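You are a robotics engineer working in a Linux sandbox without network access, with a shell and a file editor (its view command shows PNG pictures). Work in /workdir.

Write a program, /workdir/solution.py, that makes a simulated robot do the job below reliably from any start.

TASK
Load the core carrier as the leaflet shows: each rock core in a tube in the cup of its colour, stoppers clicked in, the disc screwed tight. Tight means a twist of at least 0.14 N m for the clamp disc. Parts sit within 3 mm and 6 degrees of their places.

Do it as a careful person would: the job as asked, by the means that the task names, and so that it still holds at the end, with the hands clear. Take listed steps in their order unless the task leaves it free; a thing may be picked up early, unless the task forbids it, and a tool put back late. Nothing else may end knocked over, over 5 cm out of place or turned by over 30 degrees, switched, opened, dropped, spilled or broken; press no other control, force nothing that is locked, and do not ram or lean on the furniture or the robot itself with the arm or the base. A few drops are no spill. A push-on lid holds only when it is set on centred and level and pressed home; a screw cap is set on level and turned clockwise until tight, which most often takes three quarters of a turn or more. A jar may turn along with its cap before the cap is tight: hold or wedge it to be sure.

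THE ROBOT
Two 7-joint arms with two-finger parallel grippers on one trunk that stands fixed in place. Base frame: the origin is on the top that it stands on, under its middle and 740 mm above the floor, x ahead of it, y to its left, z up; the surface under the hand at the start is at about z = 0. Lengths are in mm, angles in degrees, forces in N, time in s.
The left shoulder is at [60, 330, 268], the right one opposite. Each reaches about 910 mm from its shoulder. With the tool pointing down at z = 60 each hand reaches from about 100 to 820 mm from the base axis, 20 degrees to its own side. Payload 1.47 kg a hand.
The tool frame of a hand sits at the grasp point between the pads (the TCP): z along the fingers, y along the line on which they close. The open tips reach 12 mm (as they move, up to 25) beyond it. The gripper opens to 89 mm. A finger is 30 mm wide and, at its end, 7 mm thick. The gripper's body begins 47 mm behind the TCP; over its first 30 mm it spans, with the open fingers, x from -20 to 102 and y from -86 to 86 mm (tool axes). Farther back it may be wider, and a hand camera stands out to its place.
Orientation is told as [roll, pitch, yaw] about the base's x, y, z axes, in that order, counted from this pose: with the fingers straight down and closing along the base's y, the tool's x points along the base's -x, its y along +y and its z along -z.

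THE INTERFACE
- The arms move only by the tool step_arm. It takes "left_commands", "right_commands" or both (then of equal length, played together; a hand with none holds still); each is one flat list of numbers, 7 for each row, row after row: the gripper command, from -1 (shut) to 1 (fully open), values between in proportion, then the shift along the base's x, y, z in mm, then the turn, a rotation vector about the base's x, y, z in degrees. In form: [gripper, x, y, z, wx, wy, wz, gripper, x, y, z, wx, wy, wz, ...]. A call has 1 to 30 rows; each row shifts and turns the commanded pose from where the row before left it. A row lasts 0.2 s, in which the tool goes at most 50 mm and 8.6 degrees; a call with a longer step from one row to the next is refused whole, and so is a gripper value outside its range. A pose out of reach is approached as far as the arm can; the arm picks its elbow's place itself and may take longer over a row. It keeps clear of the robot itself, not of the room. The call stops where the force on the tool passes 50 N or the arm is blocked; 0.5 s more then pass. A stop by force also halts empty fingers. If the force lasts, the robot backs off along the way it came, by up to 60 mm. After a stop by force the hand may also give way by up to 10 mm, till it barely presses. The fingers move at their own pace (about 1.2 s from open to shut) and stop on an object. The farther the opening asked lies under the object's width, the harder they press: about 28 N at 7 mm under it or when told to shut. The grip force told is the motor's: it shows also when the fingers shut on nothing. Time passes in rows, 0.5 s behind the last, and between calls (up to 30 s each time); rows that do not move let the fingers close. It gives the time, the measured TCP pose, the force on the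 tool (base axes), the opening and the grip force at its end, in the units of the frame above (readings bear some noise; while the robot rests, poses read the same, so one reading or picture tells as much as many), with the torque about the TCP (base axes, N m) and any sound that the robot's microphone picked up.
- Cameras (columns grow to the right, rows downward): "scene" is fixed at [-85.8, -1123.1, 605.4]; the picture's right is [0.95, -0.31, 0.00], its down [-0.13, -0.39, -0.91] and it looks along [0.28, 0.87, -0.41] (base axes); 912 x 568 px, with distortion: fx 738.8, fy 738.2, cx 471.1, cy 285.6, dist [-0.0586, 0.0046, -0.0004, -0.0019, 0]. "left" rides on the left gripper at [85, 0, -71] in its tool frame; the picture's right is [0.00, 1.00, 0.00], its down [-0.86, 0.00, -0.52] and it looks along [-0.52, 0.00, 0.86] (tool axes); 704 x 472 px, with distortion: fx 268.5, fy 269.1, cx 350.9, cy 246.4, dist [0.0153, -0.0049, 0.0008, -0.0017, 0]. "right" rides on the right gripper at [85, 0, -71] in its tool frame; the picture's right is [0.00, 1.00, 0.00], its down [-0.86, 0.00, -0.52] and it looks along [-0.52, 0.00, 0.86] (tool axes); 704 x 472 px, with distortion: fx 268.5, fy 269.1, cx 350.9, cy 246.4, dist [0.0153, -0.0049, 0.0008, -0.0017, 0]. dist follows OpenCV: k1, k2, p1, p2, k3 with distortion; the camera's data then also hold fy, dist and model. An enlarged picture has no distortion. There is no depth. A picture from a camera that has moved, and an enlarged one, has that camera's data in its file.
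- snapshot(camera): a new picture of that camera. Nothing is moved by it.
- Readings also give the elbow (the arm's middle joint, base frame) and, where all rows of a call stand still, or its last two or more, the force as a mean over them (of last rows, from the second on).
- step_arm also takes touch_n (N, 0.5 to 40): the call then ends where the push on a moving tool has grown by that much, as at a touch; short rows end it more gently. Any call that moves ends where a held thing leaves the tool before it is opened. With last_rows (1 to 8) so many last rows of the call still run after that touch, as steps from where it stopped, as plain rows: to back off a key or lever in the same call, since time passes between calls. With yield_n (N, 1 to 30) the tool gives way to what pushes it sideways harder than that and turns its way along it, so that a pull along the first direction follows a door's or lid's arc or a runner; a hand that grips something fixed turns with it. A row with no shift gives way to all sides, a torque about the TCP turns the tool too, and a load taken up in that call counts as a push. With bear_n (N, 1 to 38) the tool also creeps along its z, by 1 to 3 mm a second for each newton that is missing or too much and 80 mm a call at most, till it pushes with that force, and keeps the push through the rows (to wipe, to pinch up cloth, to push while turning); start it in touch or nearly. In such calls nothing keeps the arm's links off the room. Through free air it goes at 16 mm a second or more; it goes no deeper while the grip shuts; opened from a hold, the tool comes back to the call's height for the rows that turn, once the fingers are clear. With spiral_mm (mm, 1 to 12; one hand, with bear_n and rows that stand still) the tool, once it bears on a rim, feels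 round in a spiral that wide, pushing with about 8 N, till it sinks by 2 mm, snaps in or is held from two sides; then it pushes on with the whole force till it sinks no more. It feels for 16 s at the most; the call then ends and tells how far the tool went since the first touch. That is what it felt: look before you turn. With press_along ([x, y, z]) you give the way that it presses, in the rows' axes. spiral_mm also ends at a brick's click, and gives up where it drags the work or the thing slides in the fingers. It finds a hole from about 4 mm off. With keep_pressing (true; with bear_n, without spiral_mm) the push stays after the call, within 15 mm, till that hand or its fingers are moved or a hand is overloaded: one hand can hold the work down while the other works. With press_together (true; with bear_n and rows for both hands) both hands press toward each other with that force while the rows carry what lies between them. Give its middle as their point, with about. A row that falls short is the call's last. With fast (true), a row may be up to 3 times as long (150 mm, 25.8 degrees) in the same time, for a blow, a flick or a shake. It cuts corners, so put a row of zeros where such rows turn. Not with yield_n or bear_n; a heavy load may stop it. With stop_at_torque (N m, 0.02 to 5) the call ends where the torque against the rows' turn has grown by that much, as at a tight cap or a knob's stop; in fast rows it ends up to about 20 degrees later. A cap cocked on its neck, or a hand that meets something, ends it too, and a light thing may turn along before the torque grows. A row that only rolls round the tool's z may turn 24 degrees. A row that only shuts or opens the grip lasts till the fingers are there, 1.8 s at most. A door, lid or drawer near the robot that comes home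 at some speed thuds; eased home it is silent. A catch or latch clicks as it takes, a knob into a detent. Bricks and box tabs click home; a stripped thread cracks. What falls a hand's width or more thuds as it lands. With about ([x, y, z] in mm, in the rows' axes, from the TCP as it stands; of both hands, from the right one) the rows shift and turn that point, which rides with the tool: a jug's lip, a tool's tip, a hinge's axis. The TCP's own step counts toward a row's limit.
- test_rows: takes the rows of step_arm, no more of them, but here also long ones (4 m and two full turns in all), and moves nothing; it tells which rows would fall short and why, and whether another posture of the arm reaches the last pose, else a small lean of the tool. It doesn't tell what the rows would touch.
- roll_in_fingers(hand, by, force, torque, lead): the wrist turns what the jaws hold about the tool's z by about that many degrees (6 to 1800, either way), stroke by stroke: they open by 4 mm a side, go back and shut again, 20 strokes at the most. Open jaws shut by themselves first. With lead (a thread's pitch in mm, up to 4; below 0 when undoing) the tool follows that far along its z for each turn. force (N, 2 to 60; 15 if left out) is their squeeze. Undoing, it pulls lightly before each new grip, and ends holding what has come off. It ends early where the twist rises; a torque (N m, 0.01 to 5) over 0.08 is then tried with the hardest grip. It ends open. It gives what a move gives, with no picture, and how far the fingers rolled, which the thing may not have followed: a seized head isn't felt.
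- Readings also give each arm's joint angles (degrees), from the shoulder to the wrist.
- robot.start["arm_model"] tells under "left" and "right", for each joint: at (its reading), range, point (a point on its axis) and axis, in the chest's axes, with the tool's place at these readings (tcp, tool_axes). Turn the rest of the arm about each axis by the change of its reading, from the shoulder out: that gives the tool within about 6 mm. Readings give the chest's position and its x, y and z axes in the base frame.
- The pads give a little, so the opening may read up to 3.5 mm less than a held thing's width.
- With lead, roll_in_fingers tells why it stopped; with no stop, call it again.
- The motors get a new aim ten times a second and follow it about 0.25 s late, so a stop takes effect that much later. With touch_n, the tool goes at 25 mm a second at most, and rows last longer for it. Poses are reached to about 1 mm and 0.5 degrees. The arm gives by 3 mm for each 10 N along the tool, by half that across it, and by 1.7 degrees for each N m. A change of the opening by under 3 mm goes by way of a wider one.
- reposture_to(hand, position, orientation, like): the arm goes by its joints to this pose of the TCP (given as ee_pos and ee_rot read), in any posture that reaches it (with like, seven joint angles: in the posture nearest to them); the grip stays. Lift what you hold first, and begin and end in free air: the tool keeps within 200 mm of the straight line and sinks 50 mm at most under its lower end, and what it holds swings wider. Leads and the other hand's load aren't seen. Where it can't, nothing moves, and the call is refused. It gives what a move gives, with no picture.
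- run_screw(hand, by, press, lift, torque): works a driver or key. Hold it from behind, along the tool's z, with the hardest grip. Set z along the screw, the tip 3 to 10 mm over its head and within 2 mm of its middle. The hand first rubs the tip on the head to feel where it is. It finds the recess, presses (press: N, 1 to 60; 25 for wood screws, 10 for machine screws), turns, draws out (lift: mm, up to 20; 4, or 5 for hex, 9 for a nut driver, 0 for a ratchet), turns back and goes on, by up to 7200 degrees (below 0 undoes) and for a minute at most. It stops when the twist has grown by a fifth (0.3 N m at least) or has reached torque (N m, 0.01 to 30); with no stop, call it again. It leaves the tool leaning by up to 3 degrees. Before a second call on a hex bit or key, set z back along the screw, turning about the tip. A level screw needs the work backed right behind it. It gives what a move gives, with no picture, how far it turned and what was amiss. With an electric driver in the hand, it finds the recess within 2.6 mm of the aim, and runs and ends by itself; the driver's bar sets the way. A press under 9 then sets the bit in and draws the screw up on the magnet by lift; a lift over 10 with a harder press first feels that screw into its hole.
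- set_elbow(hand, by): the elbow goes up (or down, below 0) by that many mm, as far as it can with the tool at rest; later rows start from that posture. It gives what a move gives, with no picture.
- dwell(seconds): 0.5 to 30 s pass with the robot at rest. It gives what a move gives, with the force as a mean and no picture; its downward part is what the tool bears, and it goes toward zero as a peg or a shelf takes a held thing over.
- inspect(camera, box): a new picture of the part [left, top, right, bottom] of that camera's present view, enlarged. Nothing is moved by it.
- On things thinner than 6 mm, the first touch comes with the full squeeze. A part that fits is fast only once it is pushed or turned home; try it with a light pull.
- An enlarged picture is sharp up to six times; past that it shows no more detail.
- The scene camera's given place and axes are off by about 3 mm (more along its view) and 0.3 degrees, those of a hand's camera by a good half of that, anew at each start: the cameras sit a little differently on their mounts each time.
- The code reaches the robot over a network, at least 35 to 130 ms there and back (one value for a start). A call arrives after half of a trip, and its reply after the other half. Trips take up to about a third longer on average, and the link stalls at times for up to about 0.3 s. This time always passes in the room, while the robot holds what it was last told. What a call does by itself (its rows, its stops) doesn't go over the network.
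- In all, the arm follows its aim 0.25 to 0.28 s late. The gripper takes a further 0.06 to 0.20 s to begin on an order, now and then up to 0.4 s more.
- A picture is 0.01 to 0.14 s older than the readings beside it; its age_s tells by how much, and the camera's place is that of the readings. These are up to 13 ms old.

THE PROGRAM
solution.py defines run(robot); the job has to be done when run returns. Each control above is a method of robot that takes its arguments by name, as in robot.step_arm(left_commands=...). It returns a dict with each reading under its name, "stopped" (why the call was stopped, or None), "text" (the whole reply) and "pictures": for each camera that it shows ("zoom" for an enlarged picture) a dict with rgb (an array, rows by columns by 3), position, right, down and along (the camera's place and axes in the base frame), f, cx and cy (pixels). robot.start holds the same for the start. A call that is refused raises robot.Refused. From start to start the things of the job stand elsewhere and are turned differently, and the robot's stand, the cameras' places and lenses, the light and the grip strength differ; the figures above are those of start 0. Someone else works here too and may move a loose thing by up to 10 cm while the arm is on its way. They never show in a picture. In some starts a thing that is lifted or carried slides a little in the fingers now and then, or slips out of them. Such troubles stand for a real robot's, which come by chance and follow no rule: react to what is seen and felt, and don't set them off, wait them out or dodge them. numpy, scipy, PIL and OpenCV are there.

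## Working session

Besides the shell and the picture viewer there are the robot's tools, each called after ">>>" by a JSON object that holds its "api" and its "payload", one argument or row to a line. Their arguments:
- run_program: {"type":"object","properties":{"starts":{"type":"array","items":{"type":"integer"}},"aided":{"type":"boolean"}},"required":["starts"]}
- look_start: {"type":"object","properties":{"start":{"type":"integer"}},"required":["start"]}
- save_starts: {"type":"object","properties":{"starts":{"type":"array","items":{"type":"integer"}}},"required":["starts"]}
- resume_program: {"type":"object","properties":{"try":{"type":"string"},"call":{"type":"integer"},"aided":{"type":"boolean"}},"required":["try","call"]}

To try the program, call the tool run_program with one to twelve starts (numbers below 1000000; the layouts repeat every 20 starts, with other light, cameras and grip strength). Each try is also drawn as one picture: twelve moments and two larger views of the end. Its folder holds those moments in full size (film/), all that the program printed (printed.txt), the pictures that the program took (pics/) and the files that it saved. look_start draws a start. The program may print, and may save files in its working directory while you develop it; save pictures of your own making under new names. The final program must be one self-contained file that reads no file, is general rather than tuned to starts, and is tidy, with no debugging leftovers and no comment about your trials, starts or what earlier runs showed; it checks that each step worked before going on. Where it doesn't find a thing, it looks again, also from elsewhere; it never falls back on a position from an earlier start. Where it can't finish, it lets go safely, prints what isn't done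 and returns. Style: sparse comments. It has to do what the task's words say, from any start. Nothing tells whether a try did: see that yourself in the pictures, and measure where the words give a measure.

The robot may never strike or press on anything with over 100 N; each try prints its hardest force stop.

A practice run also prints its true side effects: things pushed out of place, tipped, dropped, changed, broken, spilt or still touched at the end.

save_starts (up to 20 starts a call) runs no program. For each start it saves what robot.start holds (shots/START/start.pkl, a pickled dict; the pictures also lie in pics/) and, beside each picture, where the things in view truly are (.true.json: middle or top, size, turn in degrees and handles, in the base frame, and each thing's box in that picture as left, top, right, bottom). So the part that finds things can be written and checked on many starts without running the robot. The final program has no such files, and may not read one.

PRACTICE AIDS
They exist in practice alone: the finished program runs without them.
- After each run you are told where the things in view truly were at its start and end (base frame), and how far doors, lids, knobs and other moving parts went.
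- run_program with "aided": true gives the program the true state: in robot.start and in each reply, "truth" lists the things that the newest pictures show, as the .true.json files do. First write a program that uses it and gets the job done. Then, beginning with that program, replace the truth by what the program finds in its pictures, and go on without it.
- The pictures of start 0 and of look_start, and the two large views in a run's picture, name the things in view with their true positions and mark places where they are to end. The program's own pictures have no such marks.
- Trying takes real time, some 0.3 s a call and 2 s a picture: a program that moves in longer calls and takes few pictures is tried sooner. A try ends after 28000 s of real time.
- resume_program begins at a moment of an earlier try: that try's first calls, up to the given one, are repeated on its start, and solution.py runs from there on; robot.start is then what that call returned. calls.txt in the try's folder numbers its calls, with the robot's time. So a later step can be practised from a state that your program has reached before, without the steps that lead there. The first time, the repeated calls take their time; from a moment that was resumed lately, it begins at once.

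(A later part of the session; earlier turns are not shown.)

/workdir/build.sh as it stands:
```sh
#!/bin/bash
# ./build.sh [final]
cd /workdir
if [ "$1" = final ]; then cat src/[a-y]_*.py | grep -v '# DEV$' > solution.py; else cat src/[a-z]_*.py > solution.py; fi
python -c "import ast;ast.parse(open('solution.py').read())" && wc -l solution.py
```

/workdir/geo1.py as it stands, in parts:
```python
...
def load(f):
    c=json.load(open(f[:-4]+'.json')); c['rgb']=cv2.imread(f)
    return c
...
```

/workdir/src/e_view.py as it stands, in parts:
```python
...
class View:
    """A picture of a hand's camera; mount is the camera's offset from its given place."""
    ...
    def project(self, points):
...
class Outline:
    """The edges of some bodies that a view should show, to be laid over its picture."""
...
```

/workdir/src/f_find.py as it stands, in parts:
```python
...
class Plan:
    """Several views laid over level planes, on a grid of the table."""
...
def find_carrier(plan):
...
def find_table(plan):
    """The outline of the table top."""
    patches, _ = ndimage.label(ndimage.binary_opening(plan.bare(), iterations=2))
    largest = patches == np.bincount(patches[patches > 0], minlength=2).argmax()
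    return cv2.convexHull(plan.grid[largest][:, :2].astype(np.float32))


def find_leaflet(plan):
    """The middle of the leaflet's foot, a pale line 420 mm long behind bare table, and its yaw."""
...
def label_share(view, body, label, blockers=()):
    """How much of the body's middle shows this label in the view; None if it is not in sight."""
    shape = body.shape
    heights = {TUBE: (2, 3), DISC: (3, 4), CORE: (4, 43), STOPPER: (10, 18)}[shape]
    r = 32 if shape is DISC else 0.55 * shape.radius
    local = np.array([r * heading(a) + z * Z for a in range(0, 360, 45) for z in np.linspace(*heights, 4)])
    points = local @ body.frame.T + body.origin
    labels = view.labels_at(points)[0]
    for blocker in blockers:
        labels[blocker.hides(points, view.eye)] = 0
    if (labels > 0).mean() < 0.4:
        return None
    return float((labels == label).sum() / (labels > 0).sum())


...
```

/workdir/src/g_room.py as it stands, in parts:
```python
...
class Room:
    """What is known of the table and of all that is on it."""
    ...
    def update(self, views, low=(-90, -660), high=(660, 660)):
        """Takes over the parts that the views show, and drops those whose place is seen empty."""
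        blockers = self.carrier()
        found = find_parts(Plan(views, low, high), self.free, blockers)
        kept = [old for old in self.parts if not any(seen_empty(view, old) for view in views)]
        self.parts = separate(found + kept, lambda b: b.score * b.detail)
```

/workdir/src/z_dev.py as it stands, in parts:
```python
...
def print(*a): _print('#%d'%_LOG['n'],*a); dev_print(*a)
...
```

```bash
cd /workdir && sed -i 's/labels = view.labels_at(points)\[0\]/labels = view.labels_at(points)/' src/f_find.py && cat > vt.py <<'E'
import json,glob,sys,time,os
exec(compile(''.join(open(f).read() for f in sorted(glob.glob('/workdir/src/[a-y]_*.py'))),'all','exec'))
np.set_printoptions(precision=2,suppress=True,linewidth=160)
KIND={'core tube':'tube','tube stopper':'stopper','clamp disc':'disc','red rock core':'red','green rock core':'green','black rock core':'black','white rock core':'white'}
def dev_print(*a): pass
def loadpic(f):
    c=json.load(open(f[:-4]+'.json')); c['rgb']=cv2.imread(f)[...,::-1]; return c
def metas(d):
    J=json.load(open(d+'/views.json')); fs=sorted([f for f in glob.glob(d+'/pics/*.png') if not os.path.basename(f).startswith('000')],key=lambda f:int(os.path.basename(f).split('_')[0]))
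    for e,f in zip(J,fs): e['file']=f; e['zoom']='zoom' in f
    return J
def mkview(e,mount=None):
    v=View(loadpic(e['file']),np.array(e['p']),np.array(e['R']),e['opening'],np.array(e['mount'] if mount is None else mount),None if e['table'] is None else np.array(e['table'])); v.meta=e; return v
def view_at(d,n): return mkview(min(metas(d),key=lambda e:abs(e['n']-n)))
PAL=np.array([[40,0,40],[200,140,90],[220,220,220],[0,0,0],[0,180,0],[0,0,220],[0,140,255],[0,230,230],[255,0,255]],np.uint8)
def bgr(v): return np.ascontiguousarray(v.rgb[...,::-1].astype(np.uint8))
def draw(view,bodies,im=None,col=(255,0,255),z=1,blockers=()):
    if im is None: im=cv2.resize(bgr(view),None,fx=z,fy=z,interpolation=cv2.INTER_CUBIC)
    for u,v in (view.project(Outline(view,bodies,blockers).points)+.5)*z-.5: cv2.circle(im,(int(round(u)),int(round(v))),0,col,1 if z==1 else 2)
    return im
def sheet(ims,n,name='/workdir/pics/z.png',w=None):
    if w: ims=[cv2.resize(i,(w,int(w*i.shape[0]/i.shape[1])),interpolation=cv2.INTER_AREA) for i in ims]
    h=max(i.shape[0] for i in ims);w=max(i.shape[1] for i in ims); o=np.zeros((h*-(-len(ims)//n),w*n,3),np.uint8)
    for k,i in enumerate(ims): o[k//n*h:k//n*h+i.shape[0],k%n*w:k%n*w+i.shape[1]]=i
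    cv2.imwrite(name,o)
E
cat > t1.py <<'E'
from vt import *
for d in sys.argv[1:]:
    V=[mkview(e) for e in metas(d)[:8]]; t0=time.time()
    plan=Plan(V,(-90,-660),(660,660)); room=Room(); room.centre,room.yaw=find_carrier(plan); room.table,room.leaflet=find_table(plan),find_leaflet(plan)
    room.update(V); print(d,room.centre,room.yaw,room.leaflet,[(b.kind,round(b.score,2)) for b in room.parts],time.time()-t0)
E
python t1.py runs/009_start*; ./build.sh
```

```text
runs/009_start60 [322.5 -52.5   0. ] 0 (array([520. , -52.5,   0. ]), np.float64(0.0)) [('disc', 0.99), ('stopper', 0.88), ('stopper', 0.87), ('stopper', 0.86), ('stopper', 0.85), ('red', 0.83), ('black', 0.8), ('white', 0.78), ('green', 0.7), ('tube', 0.58), ('tube', 0.56), ('tube', 0.57), ('tube', 0.5)] 2.10213565826416
runs/009_start71 [325.  247.5   0. ] 0 (array([512.5, 235. ,   0. ]), np.float64(-1.0)) [('stopper', 0.87), ('red', 0.87), ('black', 0.83), ('disc', 0.9), ('green', 0.84), ('stopper', 0.8), ('white', 0.78), ('tube', 0.66), ('stopper', 0.78), ('stopper', 0.73), ('tube', 0.55), ('tube', 0.56), ('tube', 0.63), ('white', 0.36)] 1.8317937850952148
runs/009_start78 [275.   -2.5   0. ] 0 (array([440.,  40.,   0.]), np.float64(-3.0)) [('disc', 0.96), ('stopper', 0.91), ('stopper', 0.86), ('stopper', 0.87), ('green', 0.86), ('white', 0.85), ('black', 0.88), ('tube', 0.66), ('tube', 0.66), ('tube', 0.66), ('red', 0.79), ('stopper', 0.76), ('tube', 0.55)] 2.1302337646484375
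1337 solution.py
```

>>> {"api": "run_program", "payload": {
  "starts": [60],
  "aided": true
}}

```text
start 60: the program ran to its end; ended at 371 s after 308 calls; force stops 0; side effects: none; picture: runs/010_start60/film.png
truly, at the start (base frame, mm): core tube middle [242.0, 213.0, 29.0], turned 106.0 degrees; red rock core middle [404.0, -4.0, 22.0], turned 14.0 degrees; core tube middle [468.0, 37.0, 29.0], turned 140.0 degrees; black rock core middle [265.0, -213.0, 22.0], turned 125.0 degrees; core tube middle [452.0, 267.0, 29.0], turned -48.0 degrees; white rock core middle [270.0, -256.0, 22.0], turned 45.0 degrees; core tube middle [222.0, 67.0, 29.0], turned -47.0 degrees; green rock core middle [275.0, -130.0, 22.0], turned 121.0 degrees; tube stopper middle [211.0, 161.0, 10.0], turned 31.0 degrees; tube stopper middle [393.0, 56.0, 10.0], turned -133.0 degrees; tube stopper middle [223.0, -78.0, 10.0], turned -105.0 degrees; tube stopper middle [423.0, -154.0, 10.0], turned -44.0 degrees; clamp disc middle [362.0, -305.0, 12.0], turned 81.0 degrees; core carrier leaflet middle [614.0, -50.0, 133.0], turned -90.0 degrees
truly, at the end (base frame, mm): core tube middle [351.0, -76.0, 35.0], turned 174.0 degrees; red rock core middle [404.0, -4.0, 22.0], turned 14.0 degrees; core tube middle [299.0, -75.0, 35.0], turned 142.0 degrees; black rock core middle [265.0, -213.0, 22.0], turned 125.0 degrees; core tube middle [374.0, 164.0, 14.0], turned -101.0 degrees; white rock core middle [270.0, -256.0, 22.0], turned 45.0 degrees; core tube middle [350.0, -25.0, 35.0], turned -77.0 degrees; green rock core middle [275.0, -130.0, 22.0], turned 121.0 degrees; tube stopper middle [211.0, 161.0, 10.0], turned 31.0 degrees; tube stopper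 middle [393.0, 56.0, 10.0], turned -133.0 degrees; tube stopper middle [223.0, -78.0, 10.0], turned -105.0 degrees; tube stopper middle [423.0, -154.0, 10.0], turned -44.0 degrees; clamp disc middle [362.0, -305.0, 12.0], turned 81.0 degrees
#143 TROUBLE the left hand fell 127 mm short: stopped in row 14 (left hand): the held thing left the tool; the commanded pose is now the measured one
#148 TROUBLE the tube slipped out
#222 PARTS ['black', 'disc', 'green', 'red', 'stopper', 'stopper', 'stopper', 'stopper', 'white']
#222 TROUBLE no tube is to be seen
#269 PARTS ['black', 'disc', 'green', 'red', 'stopper', 'stopper', 'stopper', 'stopper', 'white']
#269 TROUBLE no tube is to be seen
#297 the left hand finds no way
#298 the left hand finds no way
#299 the left hand finds no way
#300 the left hand finds no way
#300 TROUBLE no tube is to be seen
#303 the left hand finds no way
#304 the left hand finds no way
#305 the left hand finds no way
#306 the left hand finds no way
#307 TROUBLE the left hand finds no way
#308 Not finished: the left hand finds no way
#308 END {'black': 1, 'white': 0, 'green': 1, 'red': 1} False 370.6 cpu 18
```

```bash
cd /workdir && grep -v '^#[0-9]*     \.' runs/010_start60/trace.txt | grep -v '  part' | cut -c1-230 | head -48; echo; awk -F'[# ]' '$2>=92 && $2<=108 || $2>=140 && $2<=146' runs/010_start60/trace.txt | grep '     \.' | cut -c1-250
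```

```text
#41 carrier left [323.17 -48.66   0.09] 0.22 0.91
#46 carrier left [326.46 -49.24   0.2 ] 0.21 0.93
#51 carrier left [324.34 -51.79   0.07] 0.20 0.95
#59 carrier right [326.16 -50.37  -0.98] -0.25 0.90
#64 carrier right [324.91 -48.19  -1.02] -0.20 0.86
#69 carrier right [323.74 -50.84  -1.03] -0.17 0.91
#69 calibrated [324.79 -49.84  -0.46   1.86   0.11  -0.99   1.14  -0.99] -0.00 [ 0.13  0.03 -0.02  0.14  0.04 -0.04  0.13  0.05  0.05  0.   -0.1  -0.03 -0.25 -0.13  0.08 -0.16  0.11 -0.03]
#69 room [324.79 -49.84   0.  ] -0.00 (array([517.5, -52.5,   0. ]), np.float64(0.0))
#70 option right tube [221.5  66.    0. ] 20.00 [ 0.  0. -1.] -105.00 True
#75 hover tube [222.43  67.56   0.  ] 0.62 tube err [0.65 0.27 0.  ]
#80 down tube [222.96  67.61   0.  ] 0.67 tube err [0.84 0.77 0.  ]
#88 held tube [-0.43  0.   60.9 ] [ 0. -0. -1.] near [-1.77  0.    2.43] [-0.02  0.    0.  ] 0.47 far [-1.76  0.    2.44] [-0.02  0.    0.  ] 0.47
#94 inserted 0.10 [ 1.2  0.  -0.4]
#98 seated tube black core tube [-0.24 -0.61  0.  ] 0
#99 option right tube [467.5  36.5   0. ] 18.80 [ 0.  0. -1.] -135.00 True
#104 hover tube [468.34  37.39   0.  ] 0.65 tube err [ 0.52 -0.03  0.  ]
#110 down tube [468.68  37.43   0.  ] 0.63 tube err [0.79 0.18 0.  ]
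#118 held tube [-0.13  0.   61.1 ] [ 0.  0. -1.] near [-1.85  0.    2.64] [-0.02  0.    0.  ] 0.36 far [-1.91 -0.    2.69] [-0.02  0.    0.  ] 0.36
#120 inserted -0.30 [ 0.8 -0.1  0.8]
#124 seated tube green core tube [-0.33  0.3   0.  ] 0
#129 option left tube [451.5 266.5   0. ] 17.90 [ 0.  0. -1.] -195.00 True
#134 hover tube [451.86 267.05   0.  ] 0.61 tube err [-0.15 -0.01 -0.  ]
#138 down tube [452.08 266.92   0.  ] 0.67 tube err [0.09 0.06 0.  ]
#143 TROUBLE the left hand fell 127 mm short: stopped in row 14 (left hand): the held thing left the tool; the commanded pose is now the measured one
#148 TROUBLE the tube slipped out
#153 option right tube [241.5 211.5   0. ] 15.80 [ 0.  0. -1.] -105.00 True
#158 hover tube [242.52 212.98   0.  ] 0.64 tube err [0.12 0.51 0.  ]
#162 down tube [243.02 213.33   0.  ] 0.60 tube err [0.59 0.9  0.  ]
#170 held tube [ 0.57  0.   60.9 ] [ 0. -0. -1.] near [-2.16  0.    2.16] [-0.01  0.    0.  ] 0.37 far [-2.26  0.    2.29] [-0.01  0.    0.  ] 0.37
#174 inserted -16.40 [-0.3  0.4 -0.8]
#175 spiral 0.50 [ 2.6 -5.5  9.5]  the tool's z of: [260.0, -80.0]
the right tool went since the first touch: [-2.7, 2.2, -0.4]
chest position: [-0.2, -0.0, 268.1]
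chest axes: [[1.0, 0.0, 0.0001], [0.0, 1.0, 0.0], [-0.0001, 0.0, 1.0]]
#179 seated tube red core tube [ 0.76 -0.7   0.  ] 0
#222 room [324.79 -49.84   0.  ] -0.00 (array([517.5, -52.5,   0. ]), np.float64(0.0))
#222 PARTS ['black', 'disc', 'green', 'red', 'stopper', 'stopper', 'stopper', 'stopper', 'white']
#222 TROUBLE no tube is to be seen
#269 room [324.79 -49.84   0.  ] -0.00 (array([517.5, -52.5,   0. ]), np.float64(0.0))
#269 PARTS ['black', 'disc', 'green', 'red', 'stopper', 'stopper', 'stopper', 'stopper', 'white']
#269 TROUBLE no tube is to be seen
#297 the left hand finds no way
#298 the left hand finds no way
#299 the left hand finds no way
#300 the left hand finds no way
#300 room [324.79 -49.84   0.  ] -0.00 (array([517.5, -52.5,   0. ]), np.float64(0.0))
#300 TROUBLE no tube is to be seen
#303 the left hand finds no way

#92     . step_a r 1  122.10 [350.9 -24.5  90.7] [  -0.3   -0.1 -135.1] F [-0.4  0.1 -0.3] 28.0 [-53 -28  98 135  39  48 -27]  
#93     . step_a r 1  122.90 [350.1 -24.4  90.6] [   0.4    0.2 -134.6] F [0.2 0.2 0.3] 28.0 [-52 -28  98 136  39  47 -27]  
#94     . step_a r 13 {'touch_n': 5} 126.20 [350.5 -23.5  66.8] [   0.     0.2 -135.1] F [ 1.2  0.  -0.4] 28.0 [-58 -29 105 136  42  44 -29]  
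#95     . step_a r 1  127.50 [350.6 -23.6  66.7] [  -0.1    0.1 -135.1] F [ 0.   0.2 -0.4] 38.3 [-58 -29 105 136  42  44 -29]  
#96     . step_a r 2  128.50 [350.9 -23.9 127.5] [  -0.1    0.2 -135.1] F [ 0.1 -0.4  1.1] 38.3 [-44 -27  88 134  34  52 -24]  
#97     . step_a r 1  129.30 [350.9 -23.7 127.4] [  -0.1    0.1 -135.1] F [-1.2  0.   0.3] 38.3 [-44 -27  88 134  34  53 -24]  
#100     . step_a r 7  132.20 [467.7  36.7 180.6] [  -0.1   -0.1 -135.1] F [0.2 0.  0.3] 38.3 [-83 -35 112 101  35  68 -26]  
#101     . step_a r 1  133.20 [467.6  36.6 180.7] [  -0.1    0.  -135.1] F [0.5 0.2 0.5] 43.3 [-83 -35 112 101  35  68 -26]  
#102     . step_a r 3  134.30 [468.1  35.4  99.2] [  -0.1    0.  -135.2] F [-0.7 -0.1  0.7] 43.3 [-87 -42 119 106  42  60 -30]  
#103     . step_a r 1  135.20 [467.7  35.7  99.6] [  -0.1    0.  -135.1] F [-0.8 -0.1  0.4] 43.3 [-87 -41 119 106  42  60 -30]  
#105     . step_a r 1  136.20 [468.4  38.   99.4] [  -0.1    0.  -135.1] F [0.2 0.2 0.3] 43.3 [-87 -42 119 105  43  60 -30]  
#106     . step_a r 5 {'touch_n': 5} 138.40 [467.5  38.4  60. ] [   0.     0.  -134.7] F [ 0.3  0.7 -0.8] 43.3 [-89 -45 122 106  46  56 -33]  
#107     . step_a r 1  139.20 [467.7  36.4  61.5] [   0.     0.  -135.2] F [-0.6  0.2  1.2] 43.3 [-89 -45 122 106  46  56 -32]  
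#108     . step_a r 1  140.00 [468.6  37.6  61. ] [   0.     0.  -135.2] F [ 0.7 -0.2 -0.6] 43.3 [-89 -45 122 106  46  56 -32]  
#140     . step_a l 1  177.50 [452.1 267.6  61.8] [  0.1   0.  165.3] F [-0.2  0.3 -0.2] 28.2 [-130   -5  139  144    6   32  -10]  
#143     . step_a l 17  181.10 [385.8  46.4 178.9] [ -0.3  -0.2 145.5] F [-0.5 -0.5 -0.4] 0.0 [-110    4  152  130   -3   54    9] stopped in row 14 (left hand): the held thing left the tool; the commanded pose is now the measured one ['heard: thud']
#145     . step_a l 6  183.00 [352.5 -73.2 180.4] [ -0.1   0.  135.4] F [-0.2  0.3 -0.2] 0.0 [-94 -10 147 115   6  57   5]  
#146     . step_a l 3  184.20 [348.1 -75.5 100.5] [  0.    0.3 134.9] F [ 0.1  0.2 -0.4] 0.0 [-96 -17 150 121  12  45   1]  
```

```bash
cd /workdir && awk -F'[# ]' '$2>=290' runs/010_start60/trace.txt | grep -v '  part' | cut -c1-250 | head -12; grep -c . runs/010_start60/calls.txt; sed -n 141,144p runs/010_start60/calls.txt | cut -c1-200; grep set_el runs/010_start60/trace.txt | head -3 | cut -c1-250
```

```text
the right tool went since the first touch: [-2.7, 2.2, -0.4]
chest position: [-0.2, -0.0, 268.1]
chest axes: [[1.0, 0.0, 0.0001], [0.0, 1.0, 0.0], [-0.0001, 0.0, 1.0]]
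#290     . step_a r 1  351.10 [330.7 -98.9 259.7] [-0.2 34.9  0.1] F [ 0.2  0.2 -0.1] 88.8 [  32    2   -3  111   16   99 -153]  
#293     . step_a r 18  355.80 [ 294.1 -562.9  299.3] [  0.3   0.2 -65.1] F [-0.8  0.   0. ] 88.8 [  -4  -35  -31  132  -18   80 -142]  
#294     . step_a r 1  356.60 [ 293.2 -562.7  300.4] [ -0.3  -0.4 -65.1] F [0.  0.2 0.1] 88.8 [  -4  -36  -31  132  -18   80 -142]  
#295     . set_el l 0 {'hand': 'left', 'by': 100} 357.80 [293.2 563.5 298.6] [ 0.3 -0.2 64.9] F [ 0.1  1.2 -1. ] 88.7 [-175   39  143  132  -23   82 -137]  
#296     . step_a l 1  358.60 [293.2 563.5 298.5] [ 0.3 -0.2 64.9] F [-0.2 -0.2  0.4] 88.7 [-175   39  143  132  -23   82 -137]  
#297     . set_el l 0 {'hand': 'left', 'by': 100} 359.50 [293.2 563.5 298.5] [ 0.3 -0.2 64.9] F [-0.3  0.1  0.9] 88.7 [-175   39  143  132  -23   82 -137]  
#297 the left hand finds no way
#298     . set_el l 0 {'hand': 'left', 'by': 100} 360.40 [293.1 563.5 298.5] [ 0.3 -0.2 64.9] F [ 0.8 -1.1 -0.4] 88.7 [-175   39  143  132  -23   82 -137]  
#298 the left hand finds no way
308
141 177.6 s inspect
142 177.8 s test_rows
143 181.1 s step_arm
144 181.2 s test_rows
#128     . set_el l 0 {'hand': 'left', 'by': 100} 163.70 [293.  562.8 299.2] [ 0.2 -0.2 65.1] F [ 0.3  0.9 -0.8] 88.7 [-155   51  133  130  -35   91 -124]  
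#152     . set_el r 0 {'hand': 'right', 'by': 100} 193.40 [ 293.7 -563.3  299.9] [ -0.2  -0.2 -65. ] F [0.  0.2 0.3] 38.0 [ -30  -30  -12  132   -6   77 -154]  
#193     . set_el r 0 {'hand': 'right', 'by': 100} 256.00 [ 401.4 -110.7  290.1] [0.1 0.  0.1] F [-0.2 -0.3  0.3] 88.8 [  18  -14   13  121    3   73 -150]  
```

```bash
cd /workdir && grep '     \. [a-z_]* r' runs/010_start60/trace.txt | awk -F'[# ]' '$2<=92' | sed 's/F \[[^]]*\]//' | cut -c1-150 | awk 'NR%2==1' | head -24; awk -F'[# ]' '$2>=172 && $2<=175' runs/010_start60/trace.txt | grep '     \.' | cut -c1-420
```

```text
#1     . step_a r 1  0.80 [ 337.9 -198.4  361. ] [0. 0. 0.]  88.9 [  62  -37  -24  124  -14   90 -138]  
#3     . repost r 0 {'hand': 'right'} 4.50 [ 293.1 -563.9  360. ] [ -0.1  -0.1 -65.1]  88.9 [ -42  -28   -3  122   -1   86 -159]  
#23     . step_a r 1  28.90 [ 292.7 -562.3  298.9] [  0.3   0.  -65. ]  88.9 [ -40  -30   -4  133   -2   77 -158]  
#25     . step_a r 1  32.00 [ 401.7 -350.7  292.6] [ -0.3   0.1 -25. ]  88.9 [ -21  -28   15  131    7   76 -165]  
#28     . step_a r 1  34.60 [ 369.3 -309.7  259.2] [  0.3  35.  -19.7]  88.9 [ -19   -4   15  116   10  101 -166]  
#31     . step_a r 1  37.90 [ 398.6 -109.7  290. ] [ 0.   0.  -0.3]  88.9 [  -5  -18   34  122   10   74 -156]  
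#34     . step_a r 1  40.50 [ 331.  -100.2  260.8] [ 0.  34.8  0.1]  88.9 [  -4    2   34  111   16   99 -153]  
#56     . step_a r 27  81.70 [324.2 -53.2 181.5] [ -0.2   0.2 106.5]  88.9 [-40 -60  70 134  55  82  76]  
#58     . step_a r 1  83.50 [323.3 -51.9 144.6] [  0.3   0.1 106.7]  88.9 [-41 -60  75 137  59  78  75]  
#62     . step_a r 2  89.10 [322.7 -52.3 144.5] [   0.     0.  -133.4]  88.9 [-28 -32  72 140  37  57 -29]  
#66     . step_a r 18  94.70 [321.8 -51.3 179.7] [  0.2  -0.1 -13.2]  88.9 [  -2  -20   46  139   17   56 -134]  
#68     . step_a r 1  96.30 [321.7 -52.9 144.9] [  0.    0.  -13.5]  88.9 [  -3  -15   49  142   15   49 -132]  
#72     . step_a r 1  103.70 [222.4  66.4 180.8] [  -0.1   -0.1 -105.2]  43.0 [-19 -31  79 128  35  64 -34]  
#74     . step_a r 1  105.70 [222.4  65.6 100. ] [   0.     0.2 -104.6]  43.0 [-30 -31  96 134  41  51 -38]  
#77     . step_a r 5 {'touch_n': 5} 109.00 [221.6  66.5  59.5] [   0.1   -0.3 -105.1]  43.0 [-39 -33 106 134  46  46 -40]  
#79     . step_a r 1  110.60 [222.3  68.1  60.9] [  -0.2    0.2 -105.1]  43.0 [-39 -33 106 134  47  46 -40]  
#82     . step_a r 1  113.00 [222.4  68.1  60.9] [  -0.2    0.2 -105.1]  28.0 [-39 -33 106 134  47  46 -40]  
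#86     . step_a r 3  117.10 [350.  -23.6 102.4] [   0.1    0.1 -134.9]  28.0 [-50 -28  94 135  38  49 -26]  
#89     . step_a r 2  119.50 [350.4 -24.9  90.3] [   0.1    0.1 -134.9]  28.0 [-52 -28  98 136  39  48 -27]  
#91     . step_a r 1  121.30 [350.9 -24.6  90.5] [  -0.5   -0.1 -135.4]  28.0 [-53 -28  98 135  39  48 -27]  
#172     . step_a r 1  218.30 [351.6 -75.5  92.2] [  0.1   0.1 -45.1] F [0.1 0.2 0.1] 27.9 [  7  -3  34 145   3  38 -96]  
#173     . step_a r 1  219.10 [351.  -75.6  90.7] [  0.1   0.1 -45.1] F [-0.2  0.2 -1.1] 27.9 [  7  -3  35 145   3  37 -96]  
#174     . step_a r 13 {'touch_n': 5} 220.90 [350.9 -76.   83.3] [  0.1   0.2 -45.1] F [-0.3  0.4 -0.8] 27.9 [  7  -2  34 145   2  36 -95] stopped in row 6 (right hand): the force on the tool changed by as much as was asked; the commanded pose now lies on the row's line, as far along as the tool got 
#175     . step_a r 3 {'bear_n': 8, 'press_along': [0, 0, -1], 'spiral_mm': 4} 239.20 [348.2 -73.6  66.4] [  0.3  -0.6 -44.1] F [ 2.6 -5.5  9.5] 27.8 [  7   2  34 146  -3  32 -92]  ['the right tool went since the first touch: [-2.7, 2.2, -0.4]']
```

```bash
cd /workdir
cat > t0.py <<'E'
from vt import *
M=[e for e in metas('runs/010_start60') if 180<e['n']<=222]
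ims=[];lab=[]
for e in M:
    v=mkview(e); u=v.project(np.array([374,164,14.])).astype(int)
    if (u>50).all() and (u<v.size-50).all():
        s=np.s_[u[1]-48:u[1]+48,u[0]-48:u[0]+48]
        ims.append(cv2.resize(bgr(v)[s],None,fx=3,fy=3,interpolation=cv2.INTER_CUBIC)); lab.append(cv2.resize(PAL[v.labels][s],None,fx=3,fy=3,interpolation=0))
sheet(ims+lab,len(ims))
E
python t0.py
```

```text
(no output)
```

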